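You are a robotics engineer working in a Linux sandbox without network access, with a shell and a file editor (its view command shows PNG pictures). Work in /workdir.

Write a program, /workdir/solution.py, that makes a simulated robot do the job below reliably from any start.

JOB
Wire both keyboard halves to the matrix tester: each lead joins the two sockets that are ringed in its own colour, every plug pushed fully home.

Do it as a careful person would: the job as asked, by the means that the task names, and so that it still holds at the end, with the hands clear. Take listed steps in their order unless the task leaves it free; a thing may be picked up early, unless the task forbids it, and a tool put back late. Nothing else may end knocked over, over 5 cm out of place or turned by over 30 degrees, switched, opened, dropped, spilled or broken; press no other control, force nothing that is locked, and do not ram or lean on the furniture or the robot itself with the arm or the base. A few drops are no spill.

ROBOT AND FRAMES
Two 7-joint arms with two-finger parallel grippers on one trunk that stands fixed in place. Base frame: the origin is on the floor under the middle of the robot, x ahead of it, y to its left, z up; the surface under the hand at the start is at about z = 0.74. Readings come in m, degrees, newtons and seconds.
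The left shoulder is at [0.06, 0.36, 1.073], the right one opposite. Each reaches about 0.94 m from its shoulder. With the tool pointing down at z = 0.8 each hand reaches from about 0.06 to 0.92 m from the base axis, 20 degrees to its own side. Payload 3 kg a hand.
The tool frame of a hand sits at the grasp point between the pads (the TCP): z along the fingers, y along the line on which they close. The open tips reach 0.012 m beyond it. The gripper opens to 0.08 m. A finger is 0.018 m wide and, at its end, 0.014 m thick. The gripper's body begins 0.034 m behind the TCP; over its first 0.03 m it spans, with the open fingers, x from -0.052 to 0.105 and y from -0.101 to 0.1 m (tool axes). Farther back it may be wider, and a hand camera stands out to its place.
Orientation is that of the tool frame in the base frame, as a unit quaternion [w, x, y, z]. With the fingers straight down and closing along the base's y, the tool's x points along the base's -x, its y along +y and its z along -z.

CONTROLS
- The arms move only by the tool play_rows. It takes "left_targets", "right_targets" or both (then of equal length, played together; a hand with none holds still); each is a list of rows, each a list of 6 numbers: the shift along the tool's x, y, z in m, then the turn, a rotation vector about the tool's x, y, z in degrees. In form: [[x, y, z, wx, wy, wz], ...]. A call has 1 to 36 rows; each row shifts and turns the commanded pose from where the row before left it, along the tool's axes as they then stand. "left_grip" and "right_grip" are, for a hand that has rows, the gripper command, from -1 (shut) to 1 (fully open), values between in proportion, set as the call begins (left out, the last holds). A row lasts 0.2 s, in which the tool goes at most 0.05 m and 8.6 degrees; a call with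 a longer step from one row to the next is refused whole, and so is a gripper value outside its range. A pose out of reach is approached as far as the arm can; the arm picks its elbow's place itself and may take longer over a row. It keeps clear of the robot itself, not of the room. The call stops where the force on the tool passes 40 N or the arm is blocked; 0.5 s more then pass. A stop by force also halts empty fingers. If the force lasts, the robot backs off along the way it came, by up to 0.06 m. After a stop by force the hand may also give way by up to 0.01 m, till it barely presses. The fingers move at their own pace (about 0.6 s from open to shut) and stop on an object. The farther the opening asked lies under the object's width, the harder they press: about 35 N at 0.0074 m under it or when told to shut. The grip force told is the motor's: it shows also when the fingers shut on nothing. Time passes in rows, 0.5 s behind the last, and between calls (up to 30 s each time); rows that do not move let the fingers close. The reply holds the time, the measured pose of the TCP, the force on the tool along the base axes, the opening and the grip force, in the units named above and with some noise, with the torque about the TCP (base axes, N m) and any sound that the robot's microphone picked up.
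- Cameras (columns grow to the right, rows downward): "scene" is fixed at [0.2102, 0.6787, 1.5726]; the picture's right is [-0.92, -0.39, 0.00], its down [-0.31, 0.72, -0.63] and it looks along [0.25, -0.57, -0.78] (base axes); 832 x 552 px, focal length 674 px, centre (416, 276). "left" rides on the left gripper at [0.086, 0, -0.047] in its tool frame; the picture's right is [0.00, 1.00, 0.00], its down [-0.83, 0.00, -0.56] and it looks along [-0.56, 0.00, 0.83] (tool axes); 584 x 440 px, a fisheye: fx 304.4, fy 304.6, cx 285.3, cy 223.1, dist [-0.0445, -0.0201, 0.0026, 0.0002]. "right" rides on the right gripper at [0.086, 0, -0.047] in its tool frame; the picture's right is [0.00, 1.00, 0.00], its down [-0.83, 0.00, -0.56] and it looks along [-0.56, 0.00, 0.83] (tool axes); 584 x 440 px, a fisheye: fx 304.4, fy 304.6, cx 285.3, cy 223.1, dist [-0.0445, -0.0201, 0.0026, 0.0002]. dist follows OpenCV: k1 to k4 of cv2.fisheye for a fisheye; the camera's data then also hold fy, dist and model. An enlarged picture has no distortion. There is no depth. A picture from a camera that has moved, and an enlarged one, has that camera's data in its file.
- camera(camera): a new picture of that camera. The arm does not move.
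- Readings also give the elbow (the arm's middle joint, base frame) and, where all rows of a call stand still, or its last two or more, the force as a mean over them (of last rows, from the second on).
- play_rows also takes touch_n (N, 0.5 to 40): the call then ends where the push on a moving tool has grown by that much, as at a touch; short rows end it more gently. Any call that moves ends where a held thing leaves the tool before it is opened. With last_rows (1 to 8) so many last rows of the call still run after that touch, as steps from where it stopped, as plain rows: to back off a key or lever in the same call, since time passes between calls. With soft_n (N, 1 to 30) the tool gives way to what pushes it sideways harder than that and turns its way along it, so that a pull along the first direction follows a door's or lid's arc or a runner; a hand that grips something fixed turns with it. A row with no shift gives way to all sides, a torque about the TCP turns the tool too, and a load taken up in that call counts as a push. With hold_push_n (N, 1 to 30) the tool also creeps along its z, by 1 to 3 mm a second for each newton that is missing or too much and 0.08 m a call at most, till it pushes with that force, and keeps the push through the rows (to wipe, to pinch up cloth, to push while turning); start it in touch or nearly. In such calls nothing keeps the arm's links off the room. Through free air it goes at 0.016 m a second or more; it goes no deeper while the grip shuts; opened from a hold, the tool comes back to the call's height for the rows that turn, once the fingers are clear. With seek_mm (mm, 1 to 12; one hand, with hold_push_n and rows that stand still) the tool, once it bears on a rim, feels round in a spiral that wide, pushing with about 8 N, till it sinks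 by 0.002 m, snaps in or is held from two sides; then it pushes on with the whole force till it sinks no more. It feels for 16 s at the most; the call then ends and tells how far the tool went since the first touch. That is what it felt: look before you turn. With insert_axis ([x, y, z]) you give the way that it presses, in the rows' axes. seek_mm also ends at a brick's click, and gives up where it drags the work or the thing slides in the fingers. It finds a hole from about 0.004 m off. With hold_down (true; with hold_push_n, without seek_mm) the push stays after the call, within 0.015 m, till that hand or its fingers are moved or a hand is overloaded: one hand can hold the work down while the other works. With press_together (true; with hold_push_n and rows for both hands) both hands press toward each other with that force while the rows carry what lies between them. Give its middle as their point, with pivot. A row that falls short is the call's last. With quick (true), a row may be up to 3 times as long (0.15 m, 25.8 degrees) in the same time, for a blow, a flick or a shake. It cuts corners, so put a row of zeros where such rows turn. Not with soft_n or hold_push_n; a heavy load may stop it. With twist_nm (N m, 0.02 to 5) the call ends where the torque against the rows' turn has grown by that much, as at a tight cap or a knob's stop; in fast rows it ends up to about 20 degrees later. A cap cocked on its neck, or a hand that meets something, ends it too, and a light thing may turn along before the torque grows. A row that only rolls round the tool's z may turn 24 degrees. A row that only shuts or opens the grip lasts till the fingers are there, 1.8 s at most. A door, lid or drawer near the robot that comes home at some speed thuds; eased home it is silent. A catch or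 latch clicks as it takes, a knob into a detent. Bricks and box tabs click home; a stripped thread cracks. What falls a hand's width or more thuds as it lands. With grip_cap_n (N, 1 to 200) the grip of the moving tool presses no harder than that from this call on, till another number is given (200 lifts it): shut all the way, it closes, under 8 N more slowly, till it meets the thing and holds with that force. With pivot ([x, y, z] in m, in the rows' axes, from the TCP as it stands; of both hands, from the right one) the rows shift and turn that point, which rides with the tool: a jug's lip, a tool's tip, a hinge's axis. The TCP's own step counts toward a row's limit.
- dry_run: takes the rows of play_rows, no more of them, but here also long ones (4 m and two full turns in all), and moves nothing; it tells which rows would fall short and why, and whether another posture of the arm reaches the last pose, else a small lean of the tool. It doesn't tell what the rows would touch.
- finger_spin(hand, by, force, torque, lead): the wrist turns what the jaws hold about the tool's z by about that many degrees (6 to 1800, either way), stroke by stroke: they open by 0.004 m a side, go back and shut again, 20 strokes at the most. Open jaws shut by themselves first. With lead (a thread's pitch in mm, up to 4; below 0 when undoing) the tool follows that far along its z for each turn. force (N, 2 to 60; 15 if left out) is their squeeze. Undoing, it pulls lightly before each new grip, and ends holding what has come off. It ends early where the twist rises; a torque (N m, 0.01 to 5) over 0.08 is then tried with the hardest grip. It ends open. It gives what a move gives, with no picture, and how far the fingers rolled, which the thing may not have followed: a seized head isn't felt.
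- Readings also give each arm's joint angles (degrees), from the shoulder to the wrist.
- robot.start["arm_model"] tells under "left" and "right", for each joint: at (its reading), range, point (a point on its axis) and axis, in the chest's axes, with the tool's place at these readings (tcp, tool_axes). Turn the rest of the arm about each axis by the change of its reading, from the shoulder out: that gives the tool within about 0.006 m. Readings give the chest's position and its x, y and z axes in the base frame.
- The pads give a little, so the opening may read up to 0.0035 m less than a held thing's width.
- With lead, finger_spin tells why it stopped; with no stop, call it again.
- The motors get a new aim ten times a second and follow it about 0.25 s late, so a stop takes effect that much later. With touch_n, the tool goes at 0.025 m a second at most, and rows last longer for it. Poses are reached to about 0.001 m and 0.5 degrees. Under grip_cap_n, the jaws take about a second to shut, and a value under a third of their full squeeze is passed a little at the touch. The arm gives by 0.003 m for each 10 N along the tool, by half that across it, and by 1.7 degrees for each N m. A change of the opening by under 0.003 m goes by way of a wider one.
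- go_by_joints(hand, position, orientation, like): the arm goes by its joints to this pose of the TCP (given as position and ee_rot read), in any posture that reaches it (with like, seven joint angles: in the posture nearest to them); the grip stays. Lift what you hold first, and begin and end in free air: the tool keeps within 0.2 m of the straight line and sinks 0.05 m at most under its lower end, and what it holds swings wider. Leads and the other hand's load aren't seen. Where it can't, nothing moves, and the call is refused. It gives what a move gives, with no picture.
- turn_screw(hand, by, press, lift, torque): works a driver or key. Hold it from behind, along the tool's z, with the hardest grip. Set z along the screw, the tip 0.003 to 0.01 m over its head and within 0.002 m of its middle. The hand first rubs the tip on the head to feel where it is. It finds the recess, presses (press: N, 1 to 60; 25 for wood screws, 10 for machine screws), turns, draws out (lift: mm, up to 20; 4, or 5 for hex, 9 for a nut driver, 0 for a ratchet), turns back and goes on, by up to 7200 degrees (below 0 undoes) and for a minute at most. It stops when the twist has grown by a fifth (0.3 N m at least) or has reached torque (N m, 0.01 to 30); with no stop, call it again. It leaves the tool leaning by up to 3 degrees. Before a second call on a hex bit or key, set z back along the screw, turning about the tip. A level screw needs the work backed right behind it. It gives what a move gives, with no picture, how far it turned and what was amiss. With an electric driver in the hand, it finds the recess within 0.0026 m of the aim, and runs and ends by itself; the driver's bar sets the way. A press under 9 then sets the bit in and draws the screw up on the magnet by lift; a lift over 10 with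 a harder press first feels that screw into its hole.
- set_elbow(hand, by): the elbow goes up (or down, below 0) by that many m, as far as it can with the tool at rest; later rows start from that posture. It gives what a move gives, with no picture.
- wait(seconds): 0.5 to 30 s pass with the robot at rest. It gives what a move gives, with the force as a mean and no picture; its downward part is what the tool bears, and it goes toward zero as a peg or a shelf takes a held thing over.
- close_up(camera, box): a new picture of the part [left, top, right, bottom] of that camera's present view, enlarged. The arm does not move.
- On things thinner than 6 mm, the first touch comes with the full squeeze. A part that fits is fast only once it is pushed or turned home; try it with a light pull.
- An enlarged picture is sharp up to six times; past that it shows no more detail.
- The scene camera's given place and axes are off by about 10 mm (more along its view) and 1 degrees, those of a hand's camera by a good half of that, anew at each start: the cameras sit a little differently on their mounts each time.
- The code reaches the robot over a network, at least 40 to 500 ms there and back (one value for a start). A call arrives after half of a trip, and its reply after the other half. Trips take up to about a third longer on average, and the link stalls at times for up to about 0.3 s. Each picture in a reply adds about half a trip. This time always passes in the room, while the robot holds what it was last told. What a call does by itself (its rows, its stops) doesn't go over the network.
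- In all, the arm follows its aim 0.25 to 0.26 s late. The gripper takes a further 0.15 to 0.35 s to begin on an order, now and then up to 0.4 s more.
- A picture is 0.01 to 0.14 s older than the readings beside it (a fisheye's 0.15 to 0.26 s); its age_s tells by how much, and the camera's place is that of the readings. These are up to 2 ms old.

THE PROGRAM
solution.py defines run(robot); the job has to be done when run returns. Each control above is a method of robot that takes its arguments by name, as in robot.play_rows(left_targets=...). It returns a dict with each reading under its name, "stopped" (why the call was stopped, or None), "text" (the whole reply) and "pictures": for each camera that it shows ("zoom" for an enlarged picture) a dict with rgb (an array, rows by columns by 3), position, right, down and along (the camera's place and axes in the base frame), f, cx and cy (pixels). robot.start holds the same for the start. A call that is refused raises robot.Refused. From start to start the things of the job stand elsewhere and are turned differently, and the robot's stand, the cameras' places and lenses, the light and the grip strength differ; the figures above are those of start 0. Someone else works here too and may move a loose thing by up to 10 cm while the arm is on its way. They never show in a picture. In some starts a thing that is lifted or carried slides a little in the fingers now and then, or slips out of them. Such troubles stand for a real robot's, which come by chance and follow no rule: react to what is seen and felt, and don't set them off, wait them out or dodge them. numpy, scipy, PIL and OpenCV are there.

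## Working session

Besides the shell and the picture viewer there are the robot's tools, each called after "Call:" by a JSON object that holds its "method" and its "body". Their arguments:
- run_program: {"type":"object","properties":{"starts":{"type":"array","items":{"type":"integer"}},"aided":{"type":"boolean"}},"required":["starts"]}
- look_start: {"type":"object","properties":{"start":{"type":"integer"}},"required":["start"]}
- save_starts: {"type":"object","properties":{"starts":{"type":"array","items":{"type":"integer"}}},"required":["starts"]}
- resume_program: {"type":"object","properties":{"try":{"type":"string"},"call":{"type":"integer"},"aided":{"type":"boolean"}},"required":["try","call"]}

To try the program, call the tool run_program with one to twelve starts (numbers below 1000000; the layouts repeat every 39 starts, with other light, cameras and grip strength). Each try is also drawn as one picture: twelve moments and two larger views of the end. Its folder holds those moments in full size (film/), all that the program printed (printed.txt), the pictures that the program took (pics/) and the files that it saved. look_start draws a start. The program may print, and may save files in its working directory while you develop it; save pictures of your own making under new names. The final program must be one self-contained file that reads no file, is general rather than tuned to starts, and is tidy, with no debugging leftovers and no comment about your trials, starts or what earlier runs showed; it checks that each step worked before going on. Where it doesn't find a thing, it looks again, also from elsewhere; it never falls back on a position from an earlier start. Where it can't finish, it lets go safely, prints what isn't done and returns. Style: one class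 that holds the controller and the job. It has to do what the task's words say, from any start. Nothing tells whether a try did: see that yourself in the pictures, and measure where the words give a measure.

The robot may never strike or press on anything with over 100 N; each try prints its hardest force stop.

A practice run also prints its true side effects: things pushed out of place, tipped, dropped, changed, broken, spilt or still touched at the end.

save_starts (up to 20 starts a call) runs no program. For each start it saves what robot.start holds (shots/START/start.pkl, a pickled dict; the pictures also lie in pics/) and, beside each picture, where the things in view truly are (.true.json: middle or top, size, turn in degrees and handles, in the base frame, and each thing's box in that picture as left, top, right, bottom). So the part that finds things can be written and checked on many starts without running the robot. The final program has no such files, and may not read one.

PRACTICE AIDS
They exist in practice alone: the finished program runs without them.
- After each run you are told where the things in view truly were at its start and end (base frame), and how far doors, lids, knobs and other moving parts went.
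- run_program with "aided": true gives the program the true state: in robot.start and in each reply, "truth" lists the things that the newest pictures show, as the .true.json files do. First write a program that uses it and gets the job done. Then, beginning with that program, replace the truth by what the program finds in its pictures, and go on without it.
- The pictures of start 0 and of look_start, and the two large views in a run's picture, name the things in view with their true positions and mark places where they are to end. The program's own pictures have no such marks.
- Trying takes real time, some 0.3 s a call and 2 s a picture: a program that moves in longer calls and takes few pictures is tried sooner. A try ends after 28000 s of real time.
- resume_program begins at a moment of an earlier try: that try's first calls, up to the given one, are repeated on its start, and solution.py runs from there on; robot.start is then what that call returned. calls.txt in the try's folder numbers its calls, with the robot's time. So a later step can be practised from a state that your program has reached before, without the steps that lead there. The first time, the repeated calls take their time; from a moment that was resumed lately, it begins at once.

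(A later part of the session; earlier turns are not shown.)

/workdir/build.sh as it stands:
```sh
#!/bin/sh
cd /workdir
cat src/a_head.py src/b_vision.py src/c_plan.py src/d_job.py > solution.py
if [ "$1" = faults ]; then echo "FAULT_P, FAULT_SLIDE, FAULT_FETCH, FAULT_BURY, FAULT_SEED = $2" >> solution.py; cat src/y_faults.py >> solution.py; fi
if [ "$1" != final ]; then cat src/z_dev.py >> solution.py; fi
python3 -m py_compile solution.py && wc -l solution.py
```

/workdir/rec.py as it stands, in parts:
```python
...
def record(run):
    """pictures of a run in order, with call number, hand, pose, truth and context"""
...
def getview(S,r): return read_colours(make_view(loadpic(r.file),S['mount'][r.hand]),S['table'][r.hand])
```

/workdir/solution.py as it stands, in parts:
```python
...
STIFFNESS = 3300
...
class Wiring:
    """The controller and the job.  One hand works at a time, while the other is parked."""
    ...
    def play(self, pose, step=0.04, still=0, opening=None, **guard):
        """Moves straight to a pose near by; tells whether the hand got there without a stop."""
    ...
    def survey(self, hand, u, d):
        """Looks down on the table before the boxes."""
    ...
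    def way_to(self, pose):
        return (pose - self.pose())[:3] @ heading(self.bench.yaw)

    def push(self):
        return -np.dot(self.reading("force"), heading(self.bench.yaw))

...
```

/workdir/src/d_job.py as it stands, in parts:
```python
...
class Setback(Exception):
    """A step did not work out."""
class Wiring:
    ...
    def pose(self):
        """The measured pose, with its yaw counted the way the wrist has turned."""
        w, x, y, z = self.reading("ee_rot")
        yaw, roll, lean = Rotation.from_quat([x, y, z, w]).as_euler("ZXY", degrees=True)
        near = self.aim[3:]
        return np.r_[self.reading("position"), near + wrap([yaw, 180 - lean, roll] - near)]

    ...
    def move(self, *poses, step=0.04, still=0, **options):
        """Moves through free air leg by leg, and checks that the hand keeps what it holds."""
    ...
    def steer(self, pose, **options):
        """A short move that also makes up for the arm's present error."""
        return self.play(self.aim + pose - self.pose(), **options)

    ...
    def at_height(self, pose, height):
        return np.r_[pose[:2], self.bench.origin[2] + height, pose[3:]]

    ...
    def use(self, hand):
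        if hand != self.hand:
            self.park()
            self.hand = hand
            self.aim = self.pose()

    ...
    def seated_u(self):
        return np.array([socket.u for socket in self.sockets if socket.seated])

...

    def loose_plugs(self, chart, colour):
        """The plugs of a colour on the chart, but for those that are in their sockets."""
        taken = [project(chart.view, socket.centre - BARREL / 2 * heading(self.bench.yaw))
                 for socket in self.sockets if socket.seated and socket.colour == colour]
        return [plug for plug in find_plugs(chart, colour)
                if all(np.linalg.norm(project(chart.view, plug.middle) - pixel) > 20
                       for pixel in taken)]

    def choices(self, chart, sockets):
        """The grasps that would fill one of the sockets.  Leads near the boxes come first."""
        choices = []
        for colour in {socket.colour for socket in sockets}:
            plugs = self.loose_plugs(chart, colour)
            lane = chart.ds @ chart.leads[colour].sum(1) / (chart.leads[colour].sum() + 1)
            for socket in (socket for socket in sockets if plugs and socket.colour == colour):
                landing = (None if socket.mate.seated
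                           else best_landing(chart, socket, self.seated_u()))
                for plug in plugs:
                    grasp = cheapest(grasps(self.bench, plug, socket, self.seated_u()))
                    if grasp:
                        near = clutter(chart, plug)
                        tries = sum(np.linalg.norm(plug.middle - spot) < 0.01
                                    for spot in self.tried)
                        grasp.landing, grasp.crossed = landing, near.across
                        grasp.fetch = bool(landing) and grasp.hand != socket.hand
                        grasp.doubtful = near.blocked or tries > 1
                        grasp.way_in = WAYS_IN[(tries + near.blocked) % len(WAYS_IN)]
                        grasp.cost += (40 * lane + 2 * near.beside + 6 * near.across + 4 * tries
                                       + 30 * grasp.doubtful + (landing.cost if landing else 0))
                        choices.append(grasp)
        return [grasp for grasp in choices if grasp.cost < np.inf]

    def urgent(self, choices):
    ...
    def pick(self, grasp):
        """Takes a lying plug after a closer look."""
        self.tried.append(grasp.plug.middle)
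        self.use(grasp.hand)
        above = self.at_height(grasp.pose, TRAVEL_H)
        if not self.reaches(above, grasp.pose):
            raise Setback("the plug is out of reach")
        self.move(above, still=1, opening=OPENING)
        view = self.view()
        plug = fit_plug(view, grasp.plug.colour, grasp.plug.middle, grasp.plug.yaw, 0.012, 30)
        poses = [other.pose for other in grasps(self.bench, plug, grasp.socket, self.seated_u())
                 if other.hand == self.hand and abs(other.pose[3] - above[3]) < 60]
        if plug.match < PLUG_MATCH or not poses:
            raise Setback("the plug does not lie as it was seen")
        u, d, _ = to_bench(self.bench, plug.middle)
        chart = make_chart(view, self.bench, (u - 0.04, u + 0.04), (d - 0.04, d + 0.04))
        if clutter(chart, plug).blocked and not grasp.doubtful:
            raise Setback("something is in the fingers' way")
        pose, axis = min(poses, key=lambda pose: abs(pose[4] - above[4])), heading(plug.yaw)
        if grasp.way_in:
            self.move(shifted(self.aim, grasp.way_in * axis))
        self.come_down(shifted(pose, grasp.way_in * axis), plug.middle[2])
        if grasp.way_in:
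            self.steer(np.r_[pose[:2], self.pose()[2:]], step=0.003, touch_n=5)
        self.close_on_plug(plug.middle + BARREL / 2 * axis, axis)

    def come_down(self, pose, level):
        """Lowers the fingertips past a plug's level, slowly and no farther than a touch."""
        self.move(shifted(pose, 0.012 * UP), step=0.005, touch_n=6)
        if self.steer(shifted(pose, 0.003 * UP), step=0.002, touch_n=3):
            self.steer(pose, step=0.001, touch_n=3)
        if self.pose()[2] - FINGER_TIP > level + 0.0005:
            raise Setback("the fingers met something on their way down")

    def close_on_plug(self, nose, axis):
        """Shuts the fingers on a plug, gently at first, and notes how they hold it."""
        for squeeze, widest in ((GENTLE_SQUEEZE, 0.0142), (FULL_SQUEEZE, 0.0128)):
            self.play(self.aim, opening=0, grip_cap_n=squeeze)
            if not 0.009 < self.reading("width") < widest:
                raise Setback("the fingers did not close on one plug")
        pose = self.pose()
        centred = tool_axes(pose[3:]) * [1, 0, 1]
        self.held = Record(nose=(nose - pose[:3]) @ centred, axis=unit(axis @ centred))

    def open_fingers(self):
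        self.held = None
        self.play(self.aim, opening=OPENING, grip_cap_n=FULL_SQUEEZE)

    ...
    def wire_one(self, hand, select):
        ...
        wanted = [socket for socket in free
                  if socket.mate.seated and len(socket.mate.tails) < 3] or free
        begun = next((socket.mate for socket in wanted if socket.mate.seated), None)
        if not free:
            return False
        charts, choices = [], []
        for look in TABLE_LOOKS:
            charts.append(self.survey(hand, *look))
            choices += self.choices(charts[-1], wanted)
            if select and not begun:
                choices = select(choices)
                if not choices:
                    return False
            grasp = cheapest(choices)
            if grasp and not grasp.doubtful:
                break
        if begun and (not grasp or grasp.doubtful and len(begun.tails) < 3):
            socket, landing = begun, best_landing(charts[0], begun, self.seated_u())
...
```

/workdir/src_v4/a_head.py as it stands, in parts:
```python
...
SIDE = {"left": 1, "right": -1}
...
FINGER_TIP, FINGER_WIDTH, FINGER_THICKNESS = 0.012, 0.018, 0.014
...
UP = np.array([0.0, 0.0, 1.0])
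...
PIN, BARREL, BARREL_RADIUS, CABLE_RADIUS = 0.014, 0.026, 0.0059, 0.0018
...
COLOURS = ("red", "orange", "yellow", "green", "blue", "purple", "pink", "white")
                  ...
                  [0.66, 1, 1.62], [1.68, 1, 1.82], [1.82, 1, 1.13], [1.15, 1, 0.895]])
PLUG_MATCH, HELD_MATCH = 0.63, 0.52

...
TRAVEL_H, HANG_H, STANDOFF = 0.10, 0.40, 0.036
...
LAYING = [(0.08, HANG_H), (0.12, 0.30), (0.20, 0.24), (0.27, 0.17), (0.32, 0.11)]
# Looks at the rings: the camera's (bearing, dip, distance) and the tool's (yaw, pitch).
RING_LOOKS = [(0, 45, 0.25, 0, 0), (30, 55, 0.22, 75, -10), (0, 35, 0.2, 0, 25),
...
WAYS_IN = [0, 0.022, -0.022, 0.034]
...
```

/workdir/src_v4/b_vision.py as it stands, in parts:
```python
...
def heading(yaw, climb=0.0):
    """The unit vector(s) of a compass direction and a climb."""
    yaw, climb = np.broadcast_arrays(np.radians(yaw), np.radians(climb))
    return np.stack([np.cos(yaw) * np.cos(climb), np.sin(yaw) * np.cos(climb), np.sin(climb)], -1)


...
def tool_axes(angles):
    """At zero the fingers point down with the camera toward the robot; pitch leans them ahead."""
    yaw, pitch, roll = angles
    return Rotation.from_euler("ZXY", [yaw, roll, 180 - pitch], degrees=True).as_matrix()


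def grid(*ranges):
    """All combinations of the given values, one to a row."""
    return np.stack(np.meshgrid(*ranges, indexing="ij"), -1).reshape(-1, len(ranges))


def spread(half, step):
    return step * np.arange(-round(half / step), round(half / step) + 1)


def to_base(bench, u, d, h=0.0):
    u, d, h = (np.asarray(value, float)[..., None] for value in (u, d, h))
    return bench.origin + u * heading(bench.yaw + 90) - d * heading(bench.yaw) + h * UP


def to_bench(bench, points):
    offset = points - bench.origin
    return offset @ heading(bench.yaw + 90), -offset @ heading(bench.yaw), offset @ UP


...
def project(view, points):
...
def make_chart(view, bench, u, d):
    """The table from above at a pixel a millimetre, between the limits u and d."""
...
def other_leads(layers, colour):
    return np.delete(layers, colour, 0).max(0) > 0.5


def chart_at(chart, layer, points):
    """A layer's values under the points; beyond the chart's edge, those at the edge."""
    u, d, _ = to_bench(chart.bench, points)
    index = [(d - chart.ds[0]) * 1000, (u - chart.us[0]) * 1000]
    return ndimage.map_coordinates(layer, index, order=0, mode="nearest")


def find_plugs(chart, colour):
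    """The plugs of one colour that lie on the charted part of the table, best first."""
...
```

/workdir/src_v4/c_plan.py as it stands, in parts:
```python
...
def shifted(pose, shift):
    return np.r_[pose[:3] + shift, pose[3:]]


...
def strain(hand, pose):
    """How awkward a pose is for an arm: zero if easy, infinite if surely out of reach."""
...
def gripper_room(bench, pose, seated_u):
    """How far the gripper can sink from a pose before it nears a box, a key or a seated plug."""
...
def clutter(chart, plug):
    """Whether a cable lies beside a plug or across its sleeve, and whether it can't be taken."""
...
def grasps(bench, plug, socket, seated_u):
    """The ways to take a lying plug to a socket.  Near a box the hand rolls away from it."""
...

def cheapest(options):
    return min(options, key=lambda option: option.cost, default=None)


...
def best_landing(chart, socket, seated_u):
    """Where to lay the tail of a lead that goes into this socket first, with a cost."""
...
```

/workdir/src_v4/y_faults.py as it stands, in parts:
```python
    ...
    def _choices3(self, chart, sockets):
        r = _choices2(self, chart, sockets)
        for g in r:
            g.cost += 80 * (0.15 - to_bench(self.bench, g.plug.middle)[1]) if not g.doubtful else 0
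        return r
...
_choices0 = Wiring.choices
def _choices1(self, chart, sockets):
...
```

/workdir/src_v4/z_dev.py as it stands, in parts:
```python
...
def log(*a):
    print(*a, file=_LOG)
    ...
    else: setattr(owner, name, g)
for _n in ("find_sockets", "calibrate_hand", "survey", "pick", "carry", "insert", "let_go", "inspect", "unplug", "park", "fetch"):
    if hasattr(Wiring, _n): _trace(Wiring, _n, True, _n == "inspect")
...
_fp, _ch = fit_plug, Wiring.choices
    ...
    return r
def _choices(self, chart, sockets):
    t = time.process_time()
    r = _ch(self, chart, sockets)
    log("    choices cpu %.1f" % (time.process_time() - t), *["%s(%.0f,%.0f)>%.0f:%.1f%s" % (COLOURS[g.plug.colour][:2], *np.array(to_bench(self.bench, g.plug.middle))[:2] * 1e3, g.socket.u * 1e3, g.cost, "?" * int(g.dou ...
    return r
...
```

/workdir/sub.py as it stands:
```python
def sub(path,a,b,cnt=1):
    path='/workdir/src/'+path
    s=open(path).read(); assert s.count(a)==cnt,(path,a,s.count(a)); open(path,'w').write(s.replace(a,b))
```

View /workdir/view/a.png

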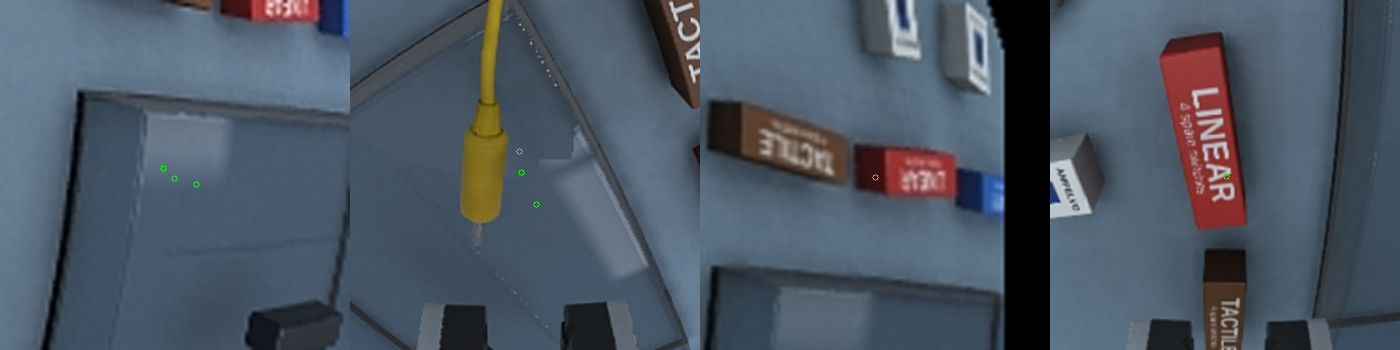

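```bash
cd /workdir; python3 - <<'E'
from sub import sub
sub('a_head.py','''PLUG_MATCH, HELD_MATCH = 0.63, 0.52''','''PLUG_MATCH, SURE_MATCH, HELD_MATCH = 0.63, 0.68, 0.52''')
sub('a_head.py','''# Looks at the rings:''','''# Raking a plug away from the boxes: the fingertips' least and last d, their height and lean.
RAKE_FROM_D, RAKE_TO_D, RAKE_H, RAKE_PITCH = 0.012, 0.09, 0.0035, 16
# Looks at the rings:''')
sub('c_plan.py','''def cheapest(options):''','''def rakes(chart, plug, seated_u):
    """The ways to draw a plug out from the boxes with the fingers behind it, each with a cost."""
    bench = chart.bench
    u, d, _ = to_bench(bench, plug.middle - 0.003 * heading(plug.yaw))
    path = []
    for tip_d, pitch in ((max(d - 0.021, RAKE_FROM_D), RAKE_PITCH), (RAKE_TO_D, 0)):
        axes = tool_axes((bench.yaw, pitch, 0))
        tip = to_base(bench, u, tip_d, RAKE_H + abs(axes[2, 0]) * FINGER_WIDTH / 2)
        path.append(np.r_[tip - FINGER_TIP * axes[:, 2], bench.yaw, pitch, 0])
    if d > RAKE_TO_D or gripper_room(bench, path[0], seated_u) < 0 or any(abs(seated_u - u) < 0.045):
        return
    swept = to_base(bench, *grid(u + spread(0.03, 0.002), np.arange(d, RAKE_TO_D + 0.04, 0.002)).T)
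    in_the_way = chart_at(chart, other_leads(chart.leads, plug.colour), swept).mean()
    for hand in SIDE:
        cost = max(strain(hand, pose) for pose in path) + 40 * in_the_way + 600 * max(0.03 - d, 0)
        if cost < np.inf:
            yield Record(hand=hand, path=path, plug=plug, cost=cost)


def cheapest(options):''')
sub('d_job.py','''    def choices(self, chart, sockets):
        """The grasps that would fill one of the sockets.  Leads near the boxes come first."""
        choices = []
        for colour in {socket.colour for socket in sockets}:
            plugs = self.loose_plugs(chart, colour)
            lane = chart.ds @ chart.leads[colour].sum(1) / (chart.leads[colour].sum() + 1)
            for socket in (socket for socket in sockets if plugs and socket.colour == colour):
                landing = (None if socket.mate.seated
                           else best_landing(chart, socket, self.seated_u()))
                for plug in plugs:
                    grasp = cheapest(grasps(self.bench, plug, socket, self.seated_u()))
                    if grasp:
                        near = clutter(chart, plug)
                        tries = sum(np.linalg.norm(plug.middle - spot) < 0.01
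                                    for spot in self.tried)
                        grasp.landing, grasp.crossed = landing, near.across
                        grasp.fetch = bool(landing) and grasp.hand != socket.hand
                        grasp.doubtful = near.blocked or tries > 1
                        grasp.way_in = WAYS_IN[(tries + near.blocked) % len(WAYS_IN)]
                        grasp.cost += (40 * lane + 2 * near.beside + 6 * near.across + 4 * tries
                                       + 30 * grasp.doubtful + (landing.cost if landing else 0))
                        choices.append(grasp)
        return [grasp for grasp in choices if grasp.cost < np.inf]
''','''    def tries_at(self, plug):
        return sum(np.linalg.norm(plug.middle - spot) < 0.01 for spot in self.tried)

    def choices(self, chart, plugs, sockets):
        """The grasps that would fill one of the sockets.  Leads near the boxes come first."""
        choices = []
        for socket in sockets:
            own = [plug for plug in plugs if plug.colour == socket.colour]
            landing = (best_landing(chart, socket, self.seated_u())
                       if own and not socket.mate.seated else None)
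            lead = chart.leads[socket.colour]
            lane = chart.ds @ lead.sum(1) / (lead.sum() + 1)
            for plug in own:
                grasp = cheapest(grasps(self.bench, plug, socket, self.seated_u()))
                if grasp:
                    near, tries = clutter(chart, plug), self.tries_at(plug)
                    grasp.landing, grasp.crossed = landing, near.across
                    grasp.fetch = bool(landing) and grasp.hand != socket.hand
                    grasp.doubtful = near.blocked or tries > 1 or plug.match < SURE_MATCH
                    grasp.way_in = WAYS_IN[(tries + near.blocked) % len(WAYS_IN)]
                    grasp.cost += (40 * lane + 2 * near.beside + 6 * near.across + 4 * tries
                                   + 10 * (1 - plug.match) + 30 * grasp.doubtful
                                   + (landing.cost if landing else 0))
                    choices.append(grasp)
        return [grasp for grasp in choices if grasp.cost < np.inf]

    def best_rake(self, chart, plugs, choices):
        """The best way to rake out a lead that lies too near the boxes to be taken, or None."""
        settled = ({grasp.plug.colour for grasp in choices if self.tries_at(grasp.plug) < 2}
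                   | {socket.colour for socket in self.sockets if socket.seated})
        options = [rake for plug in plugs if plug.colour not in settled and self.tries_at(plug) < 4
                   for rake in rakes(chart, plug, self.seated_u())]
        for rake in options:
            rake.cost += 4 * self.tries_at(rake.plug)
        return cheapest(options)
''')
sub('d_job.py','''    def loose_plugs(self, chart, colour):
        """The plugs of a colour on the chart, but for those that are in their sockets."""
        taken = [project(chart.view, socket.centre - BARREL / 2 * heading(self.bench.yaw))
                 for socket in self.sockets if socket.seated and socket.colour == colour]
        return [plug for plug in find_plugs(chart, colour)
''','''    def loose_plugs(self, chart, colour):
        """The plugs of a colour on the chart, but for those that are in their sockets."""
        taken = [project(chart.view, socket.centre - BARREL / 2 * heading(self.bench.yaw))
                 for socket in self.sockets if socket.seated and socket.colour == colour]
        return [plug for plug in find_plugs(chart, colour)
''')
sub('d_job.py','''            choices += self.choices(charts[-1], wanted)
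''','''            plugs = [plug for colour in {socket.colour for socket in wanted}
                     for plug in self.loose_plugs(charts[-1], colour)]
            choices += self.choices(charts[-1], plugs, wanted)
            rake = self.best_rake(charts[-1], plugs, choices)
            if rake:
                self.rake_out(rake)
                return True
''')
sub('d_job.py','''        if grasp.way_in:
            self.move(shifted(self.aim, grasp.way_in * axis))
        self.come_down(shifted(pose, grasp.way_in * axis), plug.middle[2])
        if grasp.way_in:
''','''        way_in = next(way for way in (grasp.way_in, -grasp.way_in, 0) if way == 0 or gripper_room(
            self.bench, shifted(pose, way * axis), self.seated_u()) > -0.0005)
        if way_in:
            self.move(shifted(self.aim, way_in * axis))
        self.come_down(shifted(pose, way_in * axis), plug.middle[2])
        if way_in:
''')
sub('d_job.py','''        if self.steer(shifted(pose, 0.003 * UP), step=0.002, touch_n=3):
            self.steer(pose, step=0.001, touch_n=3)
        if self.pose()[2] - FINGER_TIP > level + 0.0005:
            raise Setback("the fingers met something on their way down")
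''','''        self.steer(shifted(pose, 0.003 * UP), step=0.002, touch_n=3)
        for _ in range(2):
            self.steer(pose, step=0.001, touch_n=3)
            if abs(self.pose()[2] - pose[2]) < 0.0009:
                break
        if self.pose()[2] - FINGER_TIP > level + 0.0005:
            raise Setback("the fingers met something on their way down")

    def rake_out(self, rake):
        """Draws a plug out to the open table with the side of the shut fingers."""
        self.tried.append(rake.plug.middle)
        self.use(rake.hand)
        behind, out = rake.path
        self.move(self.at_height(behind, TRAVEL_H), opening=0.003)
        self.come_down(behind, 2.5 * BARREL_RADIUS + self.bench.origin[2])
        self.steer(shifted(out, (self.pose() - behind)[2] * UP), step=0.004, touch_n=10)
        self.move(self.at_height(self.aim, TRAVEL_H), step=0.02)
''')
sub('z_dev.py','''def _choices(self, chart, sockets):
    t = time.process_time()
    r = _ch(self, chart, sockets)
''','''def _choices(self, chart, plugs, sockets):
    t = time.process_time()
    r = _ch(self, chart, plugs, sockets)
    log("    plugs", *["%s(%.0f,%.0f,%.0f)%.2f" % (COLOURS[p.colour][:2], *np.array(to_bench(self.bench, p.middle))[:2] * 1e3, p.yaw, p.match) for p in plugs])
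''')
sub('z_dev.py','''"park", "fetch"):''','''"park", "rake_out"):''')
E
grep -n "choices\|loose_plugs" src/y_faults.py t12.py; cat > t55.py <<'E'
from rec import *
S,R=record('017_start21')
r=[r for r in R if r.n==48][0]; v=getview(S,r); b=S['bench']
ch=make_chart(v,b,(-0.58,0.16),(0.004,0.33))
for c in (4,6):
  for p in find_plugs(ch,c):
    for k in rakes(ch,p,np.array([])): print(COLOURS[c],(np.array(to_bench(b,p.middle))*1e3).round(),k.hand,round(k.cost,2),[q.round(3).tolist() for q in k.path],gripper_room(b,k.path[0],np.array([])))
for u in np.arange(-0.4,0.41,0.1):
    p=Record(middle=to_base(b,u,0.013,0.006),yaw=90,colour=6)
    print(round(u,1),[(k.hand,round(k.cost,1)) for k in rakes(ch,p,np.array([]))])
E
python3 t55.py
```

```text
src/y_faults.py:31:    Wiring.urgent = lambda self, choices: []
src/y_faults.py:32:    _choices2 = Wiring.choices
src/y_faults.py:33:    def _choices3(self, chart, sockets):
src/y_faults.py:34:        r = _choices2(self, chart, sockets)
src/y_faults.py:38:    Wiring.choices = _choices3
src/y_faults.py:39:_choices0 = Wiring.choices
src/y_faults.py:40:def _choices1(self, chart, sockets):
src/y_faults.py:41:    r = _choices0(self, chart, sockets)
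src/y_faults.py:54:Wiring.choices = _choices1
t12.py:18:        t=time.time(); C=sorted(w.choices(ch,[s for s in w.sockets if s.hand==h]),key=lambda g:g.cost); U={g.plug.colour for g in w.urgent(C)}
blue [-146.   13.    6.] left 11.64 [[0.508, -0.148, 0.757, 0.255, 16.0, 0.0], [0.433, -0.149, 0.755, 0.255, 0.0, 0.0]] 0.014459408799455412
blue [-146.   13.    6.] right 11.64 [[0.508, -0.148, 0.757, 0.255, 16.0, 0.0], [0.433, -0.149, 0.755, 0.255, 0.0, 0.0]] 0.014459408799455412
pink [79. 33.  6.] left 2.19 [[0.507, 0.077, 0.757, 0.255, 16.0, 0.0], [0.432, 0.077, 0.755, 0.255, 0.0, 0.0]] 0.014459408799455412
pink [79. 33.  6.] right 2.19 [[0.507, 0.077, 0.757, 0.255, 16.0, 0.0], [0.432, 0.077, 0.755, 0.255, 0.0, 0.0]] 0.014459408799455412
pink [-267.   32.    6.] right 0.44 [[0.509, -0.263, 0.757, 0.255, 16.0, 0.0], [0.434, -0.264, 0.755, 0.255, 0.0, 0.0]] 0.014459408799455412
-0.4 [('right', np.float64(11.8))]
-0.3 [('right', np.float64(11.9))]
-0.2 [('left', np.float64(11.9)), ('right', np.float64(11.9))]
-0.1 [('left', np.float64(10.4)), ('right', np.float64(10.4))]
-0.0 [('left', np.float64(13.9)), ('right', np.float64(13.9))]
0.1 [('left', np.float64(11.8)), ('right', np.float64(11.8))]
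0.2 [('left', np.float64(11.5)), ('right', np.float64(11.5))]
0.3 [('left', np.float64(11.5))]
0.4 [('left', np.float64(11.5))]
```

```bash
cd /workdir; python3 - <<'E'
from sub import sub
sub('c_plan.py','''        cost = max(strain(hand, pose) for pose in path) + 40 * in_the_way + 600 * max(0.03 - d, 0)
''','''        cost = (max(strain(hand, pose) for pose in path) + 40 * in_the_way
                + 600 * max(0.03 - d, 0) + (u * SIDE[hand] < 0))
''')
sub('c_plan.py','''    if d > RAKE_TO_D or gripper_room(bench, path[0], seated_u) < 0 or any(abs(seated_u - u) < 0.045):
        return
''','''    if d > RAKE_TO_D or any(abs(seated_u - u) < 0.045) or gripper_room(bench, path[0], []) < 0:
        return
''')
sub('y_faults.py','''def _choices3(self, chart, sockets):
        r = _choices2(self, chart, sockets)''','''def _choices3(self, chart, plugs, sockets):
        r = _choices2(self, chart, plugs, sockets)''')
sub('y_faults.py','''def _choices1(self, chart, sockets):
    r = _choices0(self, chart, sockets)''','''def _choices1(self, chart, plugs, sockets):
    r = _choices0(self, chart, plugs, sockets)''')
E
cat > exp2.py <<'E'

_find0 = Wiring.find_sockets
def _find1(self):
    _find0(self)
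    b = self.bench
    rng = np.random.default_rng(int(self.robot.start["pictures"]["scene"]["rgb"].astype(np.int64).sum()))
    target = rng.choice([0, 0.008, 0.014, 0.022])
    log("PUSH target", target)
    if not target: return
    ch = self.survey("right", 0.2, 0.17)
    ps = [p for c in range(4, 8) for p in find_plugs(ch, c)]
    c = min({p.colour for p in ps}, key=lambda c: max(to_bench(b, p.middle)[1] for p in ps if p.colour == c))
    ps = sorted([(to_bench(b, p.middle)[:2]) for p in ps if p.colour == c])
    for u, d in [ps[0], np.mean(ps, 0), ps[-1]]:
        def P(dd, h=0.003): return np.r_[to_base(b, u, dd, h + 0.002) - FINGER_TIP * tool_axes((b.yaw, 12, 0))[:, 2], b.yaw, 12, 0]
        self.move(P(d + 0.025, 0.08), opening=0.003)
        self.play(P(d + 0.025), step=0.004, touch_n=5)
        self.play(P(target + 0.015), step=0.004, touch_n=5)
        self.move(self.at_height(self.aim, 0.1))
Wiring.find_sockets = _find1
_press0 = Wiring.press_home
_done = [0]
def _press1(self, home):
    r = _press0(self, home)
    if r and not _done[0]:
        _done[0] = 1
        ahead = heading(self.bench.yaw)
        s = min(self.sockets, key=lambda s: np.linalg.norm(s.centre - home[:3]))
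        def note(w): log("PULL", w, "way %.2f" % (self.way_to(home) * 1e3), "push %.1f" % self.push())
        note("start")
        for f in (-3, -6, -9, -12, -16, 15):
            for g in (f, f, 0, 0):
                self.play(shifted(self.aim, (g - self.push()) / STIFFNESS * ahead), still=3); note(g)
            if self.way_to(home) > 0.003: break
        if self.way_to(home) > 0.001: r = _press0(self, home)
    return r
Wiring.press_home = _press1
E
./build.sh; cat exp2.py >> solution.py; python3 t55.py | head -5
```

```text
1284 solution.py
blue [-146.   13.    6.] left 12.64 [[0.508, -0.148, 0.757, 0.255, 16.0, 0.0], [0.433, -0.149, 0.755, 0.255, 0.0, 0.0]] 0.014459408799455412
blue [-146.   13.    6.] right 11.64 [[0.508, -0.148, 0.757, 0.255, 16.0, 0.0], [0.433, -0.149, 0.755, 0.255, 0.0, 0.0]] 0.014459408799455412
pink [79. 33.  6.] left 2.19 [[0.507, 0.077, 0.757, 0.255, 16.0, 0.0], [0.432, 0.077, 0.755, 0.255, 0.0, 0.0]] 0.014459408799455412
pink [79. 33.  6.] right 3.19 [[0.507, 0.077, 0.757, 0.255, 16.0, 0.0], [0.432, 0.077, 0.755, 0.255, 0.0, 0.0]] 0.014459408799455412
pink [-267.   32.    6.] right 0.44 [[0.509, -0.263, 0.757, 0.255, 16.0, 0.0], [0.434, -0.264, 0.755, 0.255, 0.0, 0.0]] 0.014459408799455412
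```

Call:
{"method": "run_program", "body": {"starts": [60,99,138,177,216,255], "aided": true}}

```text
start 60: the program ran to its end; ended at 1016 s after 629 calls; force stops 1, the hardest at 40 N; side effects: none; picture: runs/018_start60/film.png
truly, at the start (base frame, m): red lead middle [0.414, 0.157, 0.743]; red plug middle [0.478, -0.006, 0.746], turned 22.0 degrees; red plug middle [0.337, 0.314, 0.746], turned -52.0 degrees; orange lead middle [0.276, 0.249, 0.743]; orange plug middle [0.271, 0.074, 0.746], turned -3.0 degrees; orange plug middle [0.282, 0.424, 0.746], turned -2.0 degrees; yellow lead middle [0.371, 0.249, 0.743]; yellow plug middle [0.39, 0.075, 0.746], turned 5.0 degrees; yellow plug middle [0.353, 0.423, 0.746], turned 7.0 degrees; green lead middle [0.306, 0.201, 0.743]; green plug middle [0.302, 0.026, 0.746], turned -2.0 degrees; green plug middle [0.31, 0.376, 0.746], turned -2.0 degrees; blue lead middle [0.464, -0.307, 0.743]; blue plug middle [0.511, -0.143, 0.746], turned -36.0 degrees; blue plug middle [0.403, -0.468, 0.746], turned -15.0 degrees; purple lead middle [0.319, -0.149, 0.743]
truly, at the end (base frame, m): red lead middle [0.426, 0.211, 0.757]; red plug middle [0.512, 0.13, 0.778], turned -90.0 degrees; red plug middle [0.512, 0.28, 0.778], turned -81.0 degrees; orange lead middle [0.438, 0.203, 0.766]; orange plug middle [0.512, 0.316, 0.778], turned -122.0 degrees; orange plug middle [0.512, 0.094, 0.778], turned -16.0 degrees; yellow lead middle [0.426, 0.137, 0.757]; yellow plug middle [0.512, 0.058, 0.778], turned 149.0 degrees; yellow plug middle [0.512, 0.208, 0.778], turned -80.0 degrees; green lead middle [0.437, 0.132, 0.767]; green plug middle [0.512, 0.244, 0.778], turned 93.0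 degrees; green plug middle [0.512, 0.022, 0.778], turned 108.0 degrees; blue lead middle [0.438, -0.136, 0.763]; blue plug middle [0.512, -0.022, 0.778], turned -35.0 degrees; blue plug middle [0.512, -0.244, 0.778], turned -53.0 degrees; purple lead middle [0.426, -0.132, 0.756]
Setback: the fingers did not close on one plug
All eight leads are wired.

start 99: the program ran to its end; ended at 975 s after 621 calls; force stops 0; side effects: none; picture: runs/018_start99/film.png
truly, at the start (base frame, m): red lead middle [0.414, 0.157, 0.743]; red plug middle [0.478, -0.006, 0.746], turned 22.0 degrees; red plug middle [0.337, 0.314, 0.746], turned -52.0 degrees; orange lead middle [0.276, 0.249, 0.743]; orange plug middle [0.271, 0.074, 0.746], turned -3.0 degrees; orange plug middle [0.282, 0.424, 0.746], turned -2.0 degrees; yellow lead middle [0.371, 0.249, 0.743]; yellow plug middle [0.39, 0.075, 0.746], turned 5.0 degrees; yellow plug middle [0.353, 0.423, 0.746], turned 7.0 degrees; green lead middle [0.306, 0.201, 0.743]; green plug middle [0.302, 0.026, 0.746], turned -2.0 degrees; green plug middle [0.31, 0.376, 0.746], turned -2.0 degrees; blue lead middle [0.464, -0.307, 0.743]; blue plug middle [0.511, -0.143, 0.746], turned -36.0 degrees; blue plug middle [0.403, -0.468, 0.746], turned -15.0 degrees; purple lead middle [0.319, -0.149, 0.743]
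truly, at the end (base frame, m): red lead middle [0.426, 0.211, 0.757]; red plug middle [0.512, 0.13, 0.778], turned -90.0 degrees; red plug middle [0.512, 0.28, 0.778], turned -69.0 degrees; orange lead middle [0.438, 0.203, 0.766]; orange plug middle [0.512, 0.316, 0.778], turned 128.0 degrees; orange plug middle [0.512, 0.094, 0.778], turned 18.0 degrees; yellow lead middle [0.426, 0.138, 0.757]; yellow plug middle [0.512, 0.058, 0.778], turned -166.0 degrees; yellow plug middle [0.512, 0.208, 0.778], turned -130.0 degrees; green lead middle [0.437, 0.133, 0.767]; green plug middle [0.512, 0.244, 0.778], turned -166.0 degrees; green plug middle [0.512, 0.022, 0.778], turned -82.0 degrees; blue lead middle [0.438, -0.135, 0.765]; blue plug middle [0.512, -0.022, 0.778], turned 87.0 degrees; blue plug middle [0.512, -0.244, 0.778], turned 137.0 degrees; purple lead middle [0.426, -0.132, 0.756]
All eight leads are wired.

start 138: the program ran to its end; ended at 978 s after 636 calls; force stops 0; side effects: none; picture: runs/018_start138/film.png
truly, at the start (base frame, m): red lead middle [0.414, 0.157, 0.743]; red plug middle [0.478, -0.006, 0.746], turned 22.0 degrees; red plug middle [0.337, 0.314, 0.746], turned -52.0 degrees; orange lead middle [0.276, 0.249, 0.743]; orange plug middle [0.271, 0.074, 0.746], turned -3.0 degrees; orange plug middle [0.282, 0.424, 0.746], turned -2.0 degrees; yellow lead middle [0.371, 0.249, 0.743]; yellow plug middle [0.39, 0.075, 0.746], turned 5.0 degrees; yellow plug middle [0.353, 0.423, 0.746], turned 7.0 degrees; green lead middle [0.306, 0.201, 0.743]; green plug middle [0.302, 0.026, 0.746], turned -2.0 degrees; green plug middle [0.31, 0.376, 0.746], turned -2.0 degrees; blue lead middle [0.464,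 -0.306, 0.743]; blue plug middle [0.511, -0.142, 0.746], turned -36.0 degrees; blue plug middle [0.403, -0.468, 0.746], turned -15.0 degrees; purple lead middle [0.319, -0.149, 0.743]
truly, at the end (base frame, m): red lead middle [0.425, 0.211, 0.758]; red plug middle [0.512, 0.28, 0.778], turned 91.0 degrees; red plug middle [0.512, 0.13, 0.778], turned 90.0 degrees; orange lead middle [0.438, 0.203, 0.767]; orange plug middle [0.512, 0.316, 0.778], turned -78.0 degrees; orange plug middle [0.512, 0.094, 0.778], turned -55.0 degrees; yellow lead middle [0.426, 0.138, 0.757]; yellow plug middle [0.512, 0.058, 0.778], turned -126.0 degrees; yellow plug middle [0.512, 0.208, 0.778], turned 111.0 degrees; green lead middle [0.437, 0.133, 0.768]; green plug middle [0.512, 0.244, 0.778], turned -89.0 degrees; green plug middle [0.512, 0.022, 0.778], turned 120.0 degrees; blue lead middle [0.438, -0.136, 0.765]; blue plug middle [0.512, -0.022, 0.778], turned 77.0 degrees; blue plug middle [0.512, -0.244, 0.778], turned 109.0 degrees; purple lead middle [0.426, -0.129, 0.757]
All eight leads are wired.

start 177: the program ran to its end; ended at 1359 s after 775 calls; force stops 0; side effects: none; picture: runs/018_start177/film.png
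truly, at the start (base frame, m): red lead middle [0.414, 0.157, 0.743]; red plug middle [0.478, -0.006, 0.746], turned 22.0 degrees; red plug middle [0.337, 0.314, 0.746], turned -52.0 degrees; orange lead middle [0.276, 0.249, 0.743]; orange plug middle [0.271, 0.074, 0.746], turned -3.0 degrees; orange plug middle [0.282, 0.424, 0.746], turned -2.0 degrees; yellow lead middle [0.371, 0.249, 0.743]; yellow plug middle [0.39, 0.075, 0.746], turned 5.0 degrees; yellow plug middle [0.353, 0.423, 0.746], turned 7.0 degrees; green lead middle [0.306, 0.201, 0.743]; green plug middle [0.302, 0.026, 0.746], turned -2.0 degrees; green plug middle [0.31, 0.376, 0.746], turned -2.0 degrees; blue lead middle [0.464, -0.307, 0.743]; blue plug middle [0.511, -0.143, 0.746], turned -36.0 degrees; blue plug middle [0.403, -0.468, 0.746], turned -15.0 degrees; purple lead middle [0.319, -0.149, 0.743]
truly, at the end (base frame, m): red lead middle [0.425, 0.211, 0.758]; red plug middle [0.512, 0.28, 0.778], turned 86.0 degrees; red plug middle [0.512, 0.13, 0.778], turned 90.0 degrees; orange lead middle [0.437, 0.203, 0.767]; orange plug middle [0.512, 0.316, 0.778], turned 0.0 degrees; orange plug middle [0.512, 0.094, 0.778], turned 23.0 degrees; yellow lead middle [0.426, 0.137, 0.757]; yellow plug middle [0.512, 0.058, 0.778], turned -113.0 degrees; yellow plug middle [0.512, 0.208, 0.778], turned -89.0 degrees; green lead middle [0.437, 0.133, 0.767]; green plug middle [0.512, 0.244, 0.778], turned 31.0 degrees; green plug middle [0.512, 0.022, 0.778], turned -92.0 degrees; blue lead middle [0.438, -0.135, 0.764]; blue plug middle [0.512, -0.022, 0.778], turned 73.0 degrees; blue plug middle [0.512, -0.244, 0.778], turned -94.0 degrees; purple lead middle [0.426, -0.132,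 0.756]
Setback: the right hand did not get there
Setback: the right hand did not get there
Setback: the right hand did not get there
Setback: the right hand did not get there
All eight leads are wired.

start 216: the program ran to its end; ended at 1419 s after 770 calls; force stops 1, the hardest at 40 N; side effects: none; picture: runs/018_start216/film.png
truly, at the start (base frame, m): red lead middle [0.414, 0.157, 0.743]; red plug middle [0.478, -0.006, 0.746], turned 22.0 degrees; red plug middle [0.337, 0.314, 0.746], turned -52.0 degrees; orange lead middle [0.276, 0.249, 0.743]; orange plug middle [0.271, 0.074, 0.746], turned -3.0 degrees; orange plug middle [0.282, 0.424, 0.746], turned -2.0 degrees; yellow lead middle [0.371, 0.249, 0.743]; yellow plug middle [0.39, 0.075, 0.746], turned 5.0 degrees; yellow plug middle [0.353, 0.423, 0.746], turned 7.0 degrees; green lead middle [0.306, 0.201, 0.743]; green plug middle [0.302, 0.026, 0.746], turned -2.0 degrees; green plug middle [0.31, 0.376, 0.746], turned -2.0 degrees; blue lead middle [0.464, -0.307, 0.743]; blue plug middle [0.511, -0.143, 0.746], turned -36.0 degrees; blue plug middle [0.403, -0.468, 0.746], turned -15.0 degrees; purple lead middle [0.319, -0.149, 0.743]
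truly, at the end (base frame, m): red lead middle [0.425, 0.21, 0.758]; red plug middle [0.512, 0.28, 0.778], turned 90.0 degrees; red plug middle [0.512, 0.13, 0.778], turned 90.0 degrees; orange lead middle [0.437, 0.203, 0.767]; orange plug middle [0.512, 0.316, 0.778], turned -83.0 degrees; orange plug middle [0.512, 0.094, 0.778], turned -102.0 degrees; yellow lead middle [0.426, 0.138, 0.757]; yellow plug middle [0.512, 0.058, 0.778], turned 95.0 degrees; yellow plug middle [0.512, 0.208, 0.778], turned -107.0 degrees; green lead middle [0.437, 0.132, 0.768]; green plug middle [0.512, 0.244, 0.778], turned -67.0 degrees; green plug middle [0.512, 0.022, 0.778], turned 107.0 degrees; blue lead middle [0.438, -0.135, 0.764]; blue plug middle [0.512, -0.022, 0.778], turned -87.0 degrees; blue plug middle [0.512, -0.244, 0.778], turned 17.0 degrees; purple lead middle [0.426, -0.131, 0.756]
Setback: the right hand did not get there
Setback: the fingers met something on their way down
Setback: the right hand did not get there
Setback: the fingers met something on their way down
All eight leads are wired.

start 255: the program ran to its end; ended at 1097 s after 632 calls; force stops 0; side effects: none; picture: runs/018_start255/film.png
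truly, at the start (base frame, m): red lead middle [0.414, 0.157, 0.743]; red plug middle [0.478, -0.006, 0.746], turned 22.0 degrees; red plug middle [0.337, 0.314, 0.746], turned -52.0 degrees; orange lead middle [0.276, 0.249, 0.743]; orange plug middle [0.271, 0.074, 0.746], turned -3.0 degrees; orange plug middle [0.282, 0.424, 0.746], turned -2.0 degrees; yellow lead middle [0.371, 0.249, 0.743]; yellow plug middle [0.39, 0.075, 0.746], turned 5.0 degrees; yellow plug middle [0.353, 0.423, 0.746], turned 7.0 degrees; green lead middle [0.306, 0.201, 0.743]; green plug middle [0.302, 0.026, 0.746], turned -2.0 degrees; green plug middle [0.31, 0.376, 0.746], turned -2.0 degrees; blue lead middle [0.464, -0.307, 0.743]; blue plug middle [0.511, -0.143, 0.746], turned -36.0 degrees; blue plug middle [0.403, -0.468, 0.746], turned -15.0 degrees; purple lead middle [0.319, -0.149, 0.743]
truly, at the end (base frame, m): red lead middle [0.425, 0.21, 0.758]; red plug middle [0.512, 0.28, 0.778], turned 91.0 degrees; red plug middle [0.512, 0.13, 0.778], turned 90.0 degrees; orange lead middle [0.437, 0.203, 0.767]; orange plug middle [0.512, 0.316, 0.778], turned 94.0 degrees; orange plug middle [0.512, 0.094, 0.778], turned -159.0 degrees; yellow lead middle [0.426, 0.138, 0.757]; yellow plug middle [0.512, 0.058, 0.778], turned 51.0 degrees; yellow plug middle [0.512, 0.208, 0.778], turned -89.0 degrees; green lead middle [0.437, 0.133, 0.768]; green plug middle [0.512, 0.244, 0.778], turned 96.0 degrees; green plug middle [0.512, 0.022, 0.778], turned -177.0 degrees; blue lead middle [0.438, -0.136, 0.766]; blue plug middle [0.512, -0.022, 0.778], turned -176.0 degrees; blue plug middle [0.512, -0.244, 0.778], turned -95.0 degrees; purple lead middle [0.426, -0.131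, 0.757]
All eight leads are wired.
```

```bash
cd /workdir; python3 summ.py 018 | cut -c1-420; for r in 60 99 138 177 216 255; do echo == $r; grep "PUSH\|^> rake" runs/018_start$r/log.txt | sed -E 's/path=.*plug=/ /' | cut -c1-130; done; for r in 99 138; do grep PULL runs/018_start$r/log.txt | sed 's/PULL //' | tr '\n' ';'; echo; done
```

```text
018_start60 (0.52,-0.00) t=1016 n=629 ey-0.419#490 tk 33 tries ok held>=0.77 gap -0.4..0.6/16 F40:pick#448 [#448 pick the fingers did not close on one plug]
018_start99 (0.52,-0.00) t=975 n=621 ey-0.430#482 tk 30 tries 2111111111111111 held>=0.79 gap -0.6..0.6/16 nopress#114 STOP:pick#160 STOP:pick#521
018_start138 (0.52,-0.00) t=978 n=636 ey-0.423#497 tk 30 tries 2111111111111111 held>=0.57 gap -0.8..0.4/16 nopress#129
018_start177 (0.52,0.00) t=1358 n=775 ey-0.406#550 tk 55 tries 2111111111111111 held>=0.78 gap -0.4..0.8/16 [#70 rake_out the right hand did not get there] [#98 rake_out the right hand did not get there] [#130 rake_out the right hand did not get there] [#162 rake_out the right hand did not get there] nopress#243
018_start216 (0.52,0.00) t=1419 n=770 ey-0.427#553 tk 53 tries ok held>=0.78 gap -0.6..0.8/16 F40:rake_out#136 [#136 rake_out the right hand did not get there] [#147 rake_out the fingers met something on their way down] [#179 rake_out the right hand did not get there] [#280 rake_out the fingers met something on their way down]
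018_start255 (0.52,-0.00) t=1097 n=632 ey-0.422#489 tk 31 tries ok held>=0.77 gap -0.2..0.4/16 STOP:pick#89 STOP:pick#149
== 60
PUSH target 0.0
> rake_out {hand=right  {colour=pink middle=(0.4897 -0.2662 0.7456) yaw=-94.5 match=0.9183} cost=0.2897}
== 99
PUSH target 0.0
> rake_out {hand=right  {colour=pink middle=(0.4898 -0.2658 0.7463) yaw=-96 match=0.9465} cost=0.316}
== 138
PUSH target 0.008
> rake_out {hand=right  {colour=pink middle=(0.4887 -0.2644 0.7460) yaw=-97.5 match=0.9694} cost=0.02688}
== 177
PUSH target 0.014
> rake_out {hand=right  {colour=pink middle=(0.5136 -0.2660 0.7456) yaw=-86 match=0.9247} cost=12.58}
> rake_out {hand=left  {colour=pink middle=(0.5149 0.0792 0.7456) yaw=71 match=0.8171} cost=14.58}
> rake_out {hand=right  {colour=pink middle=(0.5130 -0.2660 0.7456) yaw=-86 match=0.8367} cost=16.33}
> rake_out {hand=left  {colour=pink middle=(0.5151 0.0782 0.7456) yaw=70 match=0.753} cost=18.67}
> rake_out {hand=right  {colour=pink middle=(0.5130 -0.2658 0.7456) yaw=-88.5 match=0.8747} cost=20.43}
> rake_out {hand=left  {colour=pink middle=(0.5133 0.0802 0.7456) yaw=77 match=0.7904} cost=21.7}
> rake_out {hand=right  {colour=pink middle=(0.5120 -0.2654 0.7456) yaw=-88.5 match=0.862} cost=23.64}
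> rake_out {hand=left  {colour=pink middle=(0.5141 0.0814 0.7456) yaw=74 match=0.8771} cost=26.4}
> rake_out {hand=right  {colour=pink middle=(0.4961 -0.2997 0.7456) yaw=-61.5 match=0.9794} cost=0.1058}
> rake_out {hand=right  {colour=pink middle=(0.4809 -0.2996 0.7456) yaw=-66 match=0.9772} cost=0}
== 216
PUSH target 0.022
> rake_out {hand=left  {colour=pink middle=(0.5045 0.0833 0.7458) yaw=87.5 match=0.8309} cost=8.338}
> rake_out {hand=left  {colour=pink middle=(0.5049 0.0839 0.7458) yaw=85.5 match=0.8391} cost=12.61}
> rake_out {hand=left  {colour=pink middle=(0.5042 0.0843 0.7458) yaw=85.5 match=0.8349} cost=16.38}
> rake_out {hand=right  {colour=pink middle=(0.5185 -0.2574 0.7458) yaw=-66 match=0.7217} cost=15.11}
> rake_out {hand=right  {colour=pink middle=(0.5185 -0.2556 0.7458) yaw=-66 match=0.6629} cost=19.05}
> rake_out {hand=left  {colour=pink middle=(0.5039 0.0839 0.7458) yaw=84 match=0.8486} cost=20.15}
> rake_out {hand=right  {colour=pink middle=(0.5165 -0.2592 0.7458) yaw=-71 match=0.6363} cost=22.11}
> rake_out {hand=right  {colour=pink middle=(0.5203 -0.2572 0.7458) yaw=-67.5 match=0.6958} cost=28.3}
> rake_out {hand=right  {colour=pink middle=(0.4824 -0.3285 0.7458) yaw=-47.5 match=0.8279} cost=0}
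== 255
PUSH target 0.022
> rake_out {hand=right  {colour=pink middle=(0.4995 -0.2678 0.7460) yaw=-91.5 match=0.9705} cost=4.883}
start way -0.12 push 2.8;-3 way -0.02 push -1.7;-3 way -0.02 push -2.5;0 way -0.02 push -2.0;0 way -0.12 push -0.9;-6 way -0.02 push -4.1;-6 way -0.02 push -4.4;0 way -0.02 push -2.5;0 way -0.02 push 0.9;-9 way -0.02 push -6.4;-9 way -0.02 push -8.3;0 way -0.02 push -2.2;0 way -0.02 push -0.3;-12 way 0.18 push -7.7;-12 way 1.68 push -8.1;0 way 1.68 push -4.1;0 way 1.68 push -0.7;-16 way 3.88 push -7.8;-16 way 8.58 push -2.6;0 way 8.48 push 1.7;0 way 8.28 push 2.2;
start way 0.23 push 6.6;-3 way 0.33 push -0.6;-3 way 0.33 push -2.6;0 way 0.33 push -0.7;0 way 0.33 push -0.5;-6 way 0.33 push -4.6;-6 way 0.33 push -4.4;0 way 0.33 push -3.4;0 way 0.33 push 1.8;-9 way 0.43 push -6.1;-9 way 1.33 push -8.3;0 way 1.33 push 0.1;0 way 1.33 push -0.6;-12 way 1.83 push -7.7;-12 way 3.43 push -7.8;0 way 3.43 push -0.6;0 way 3.43 push -1.0;
```

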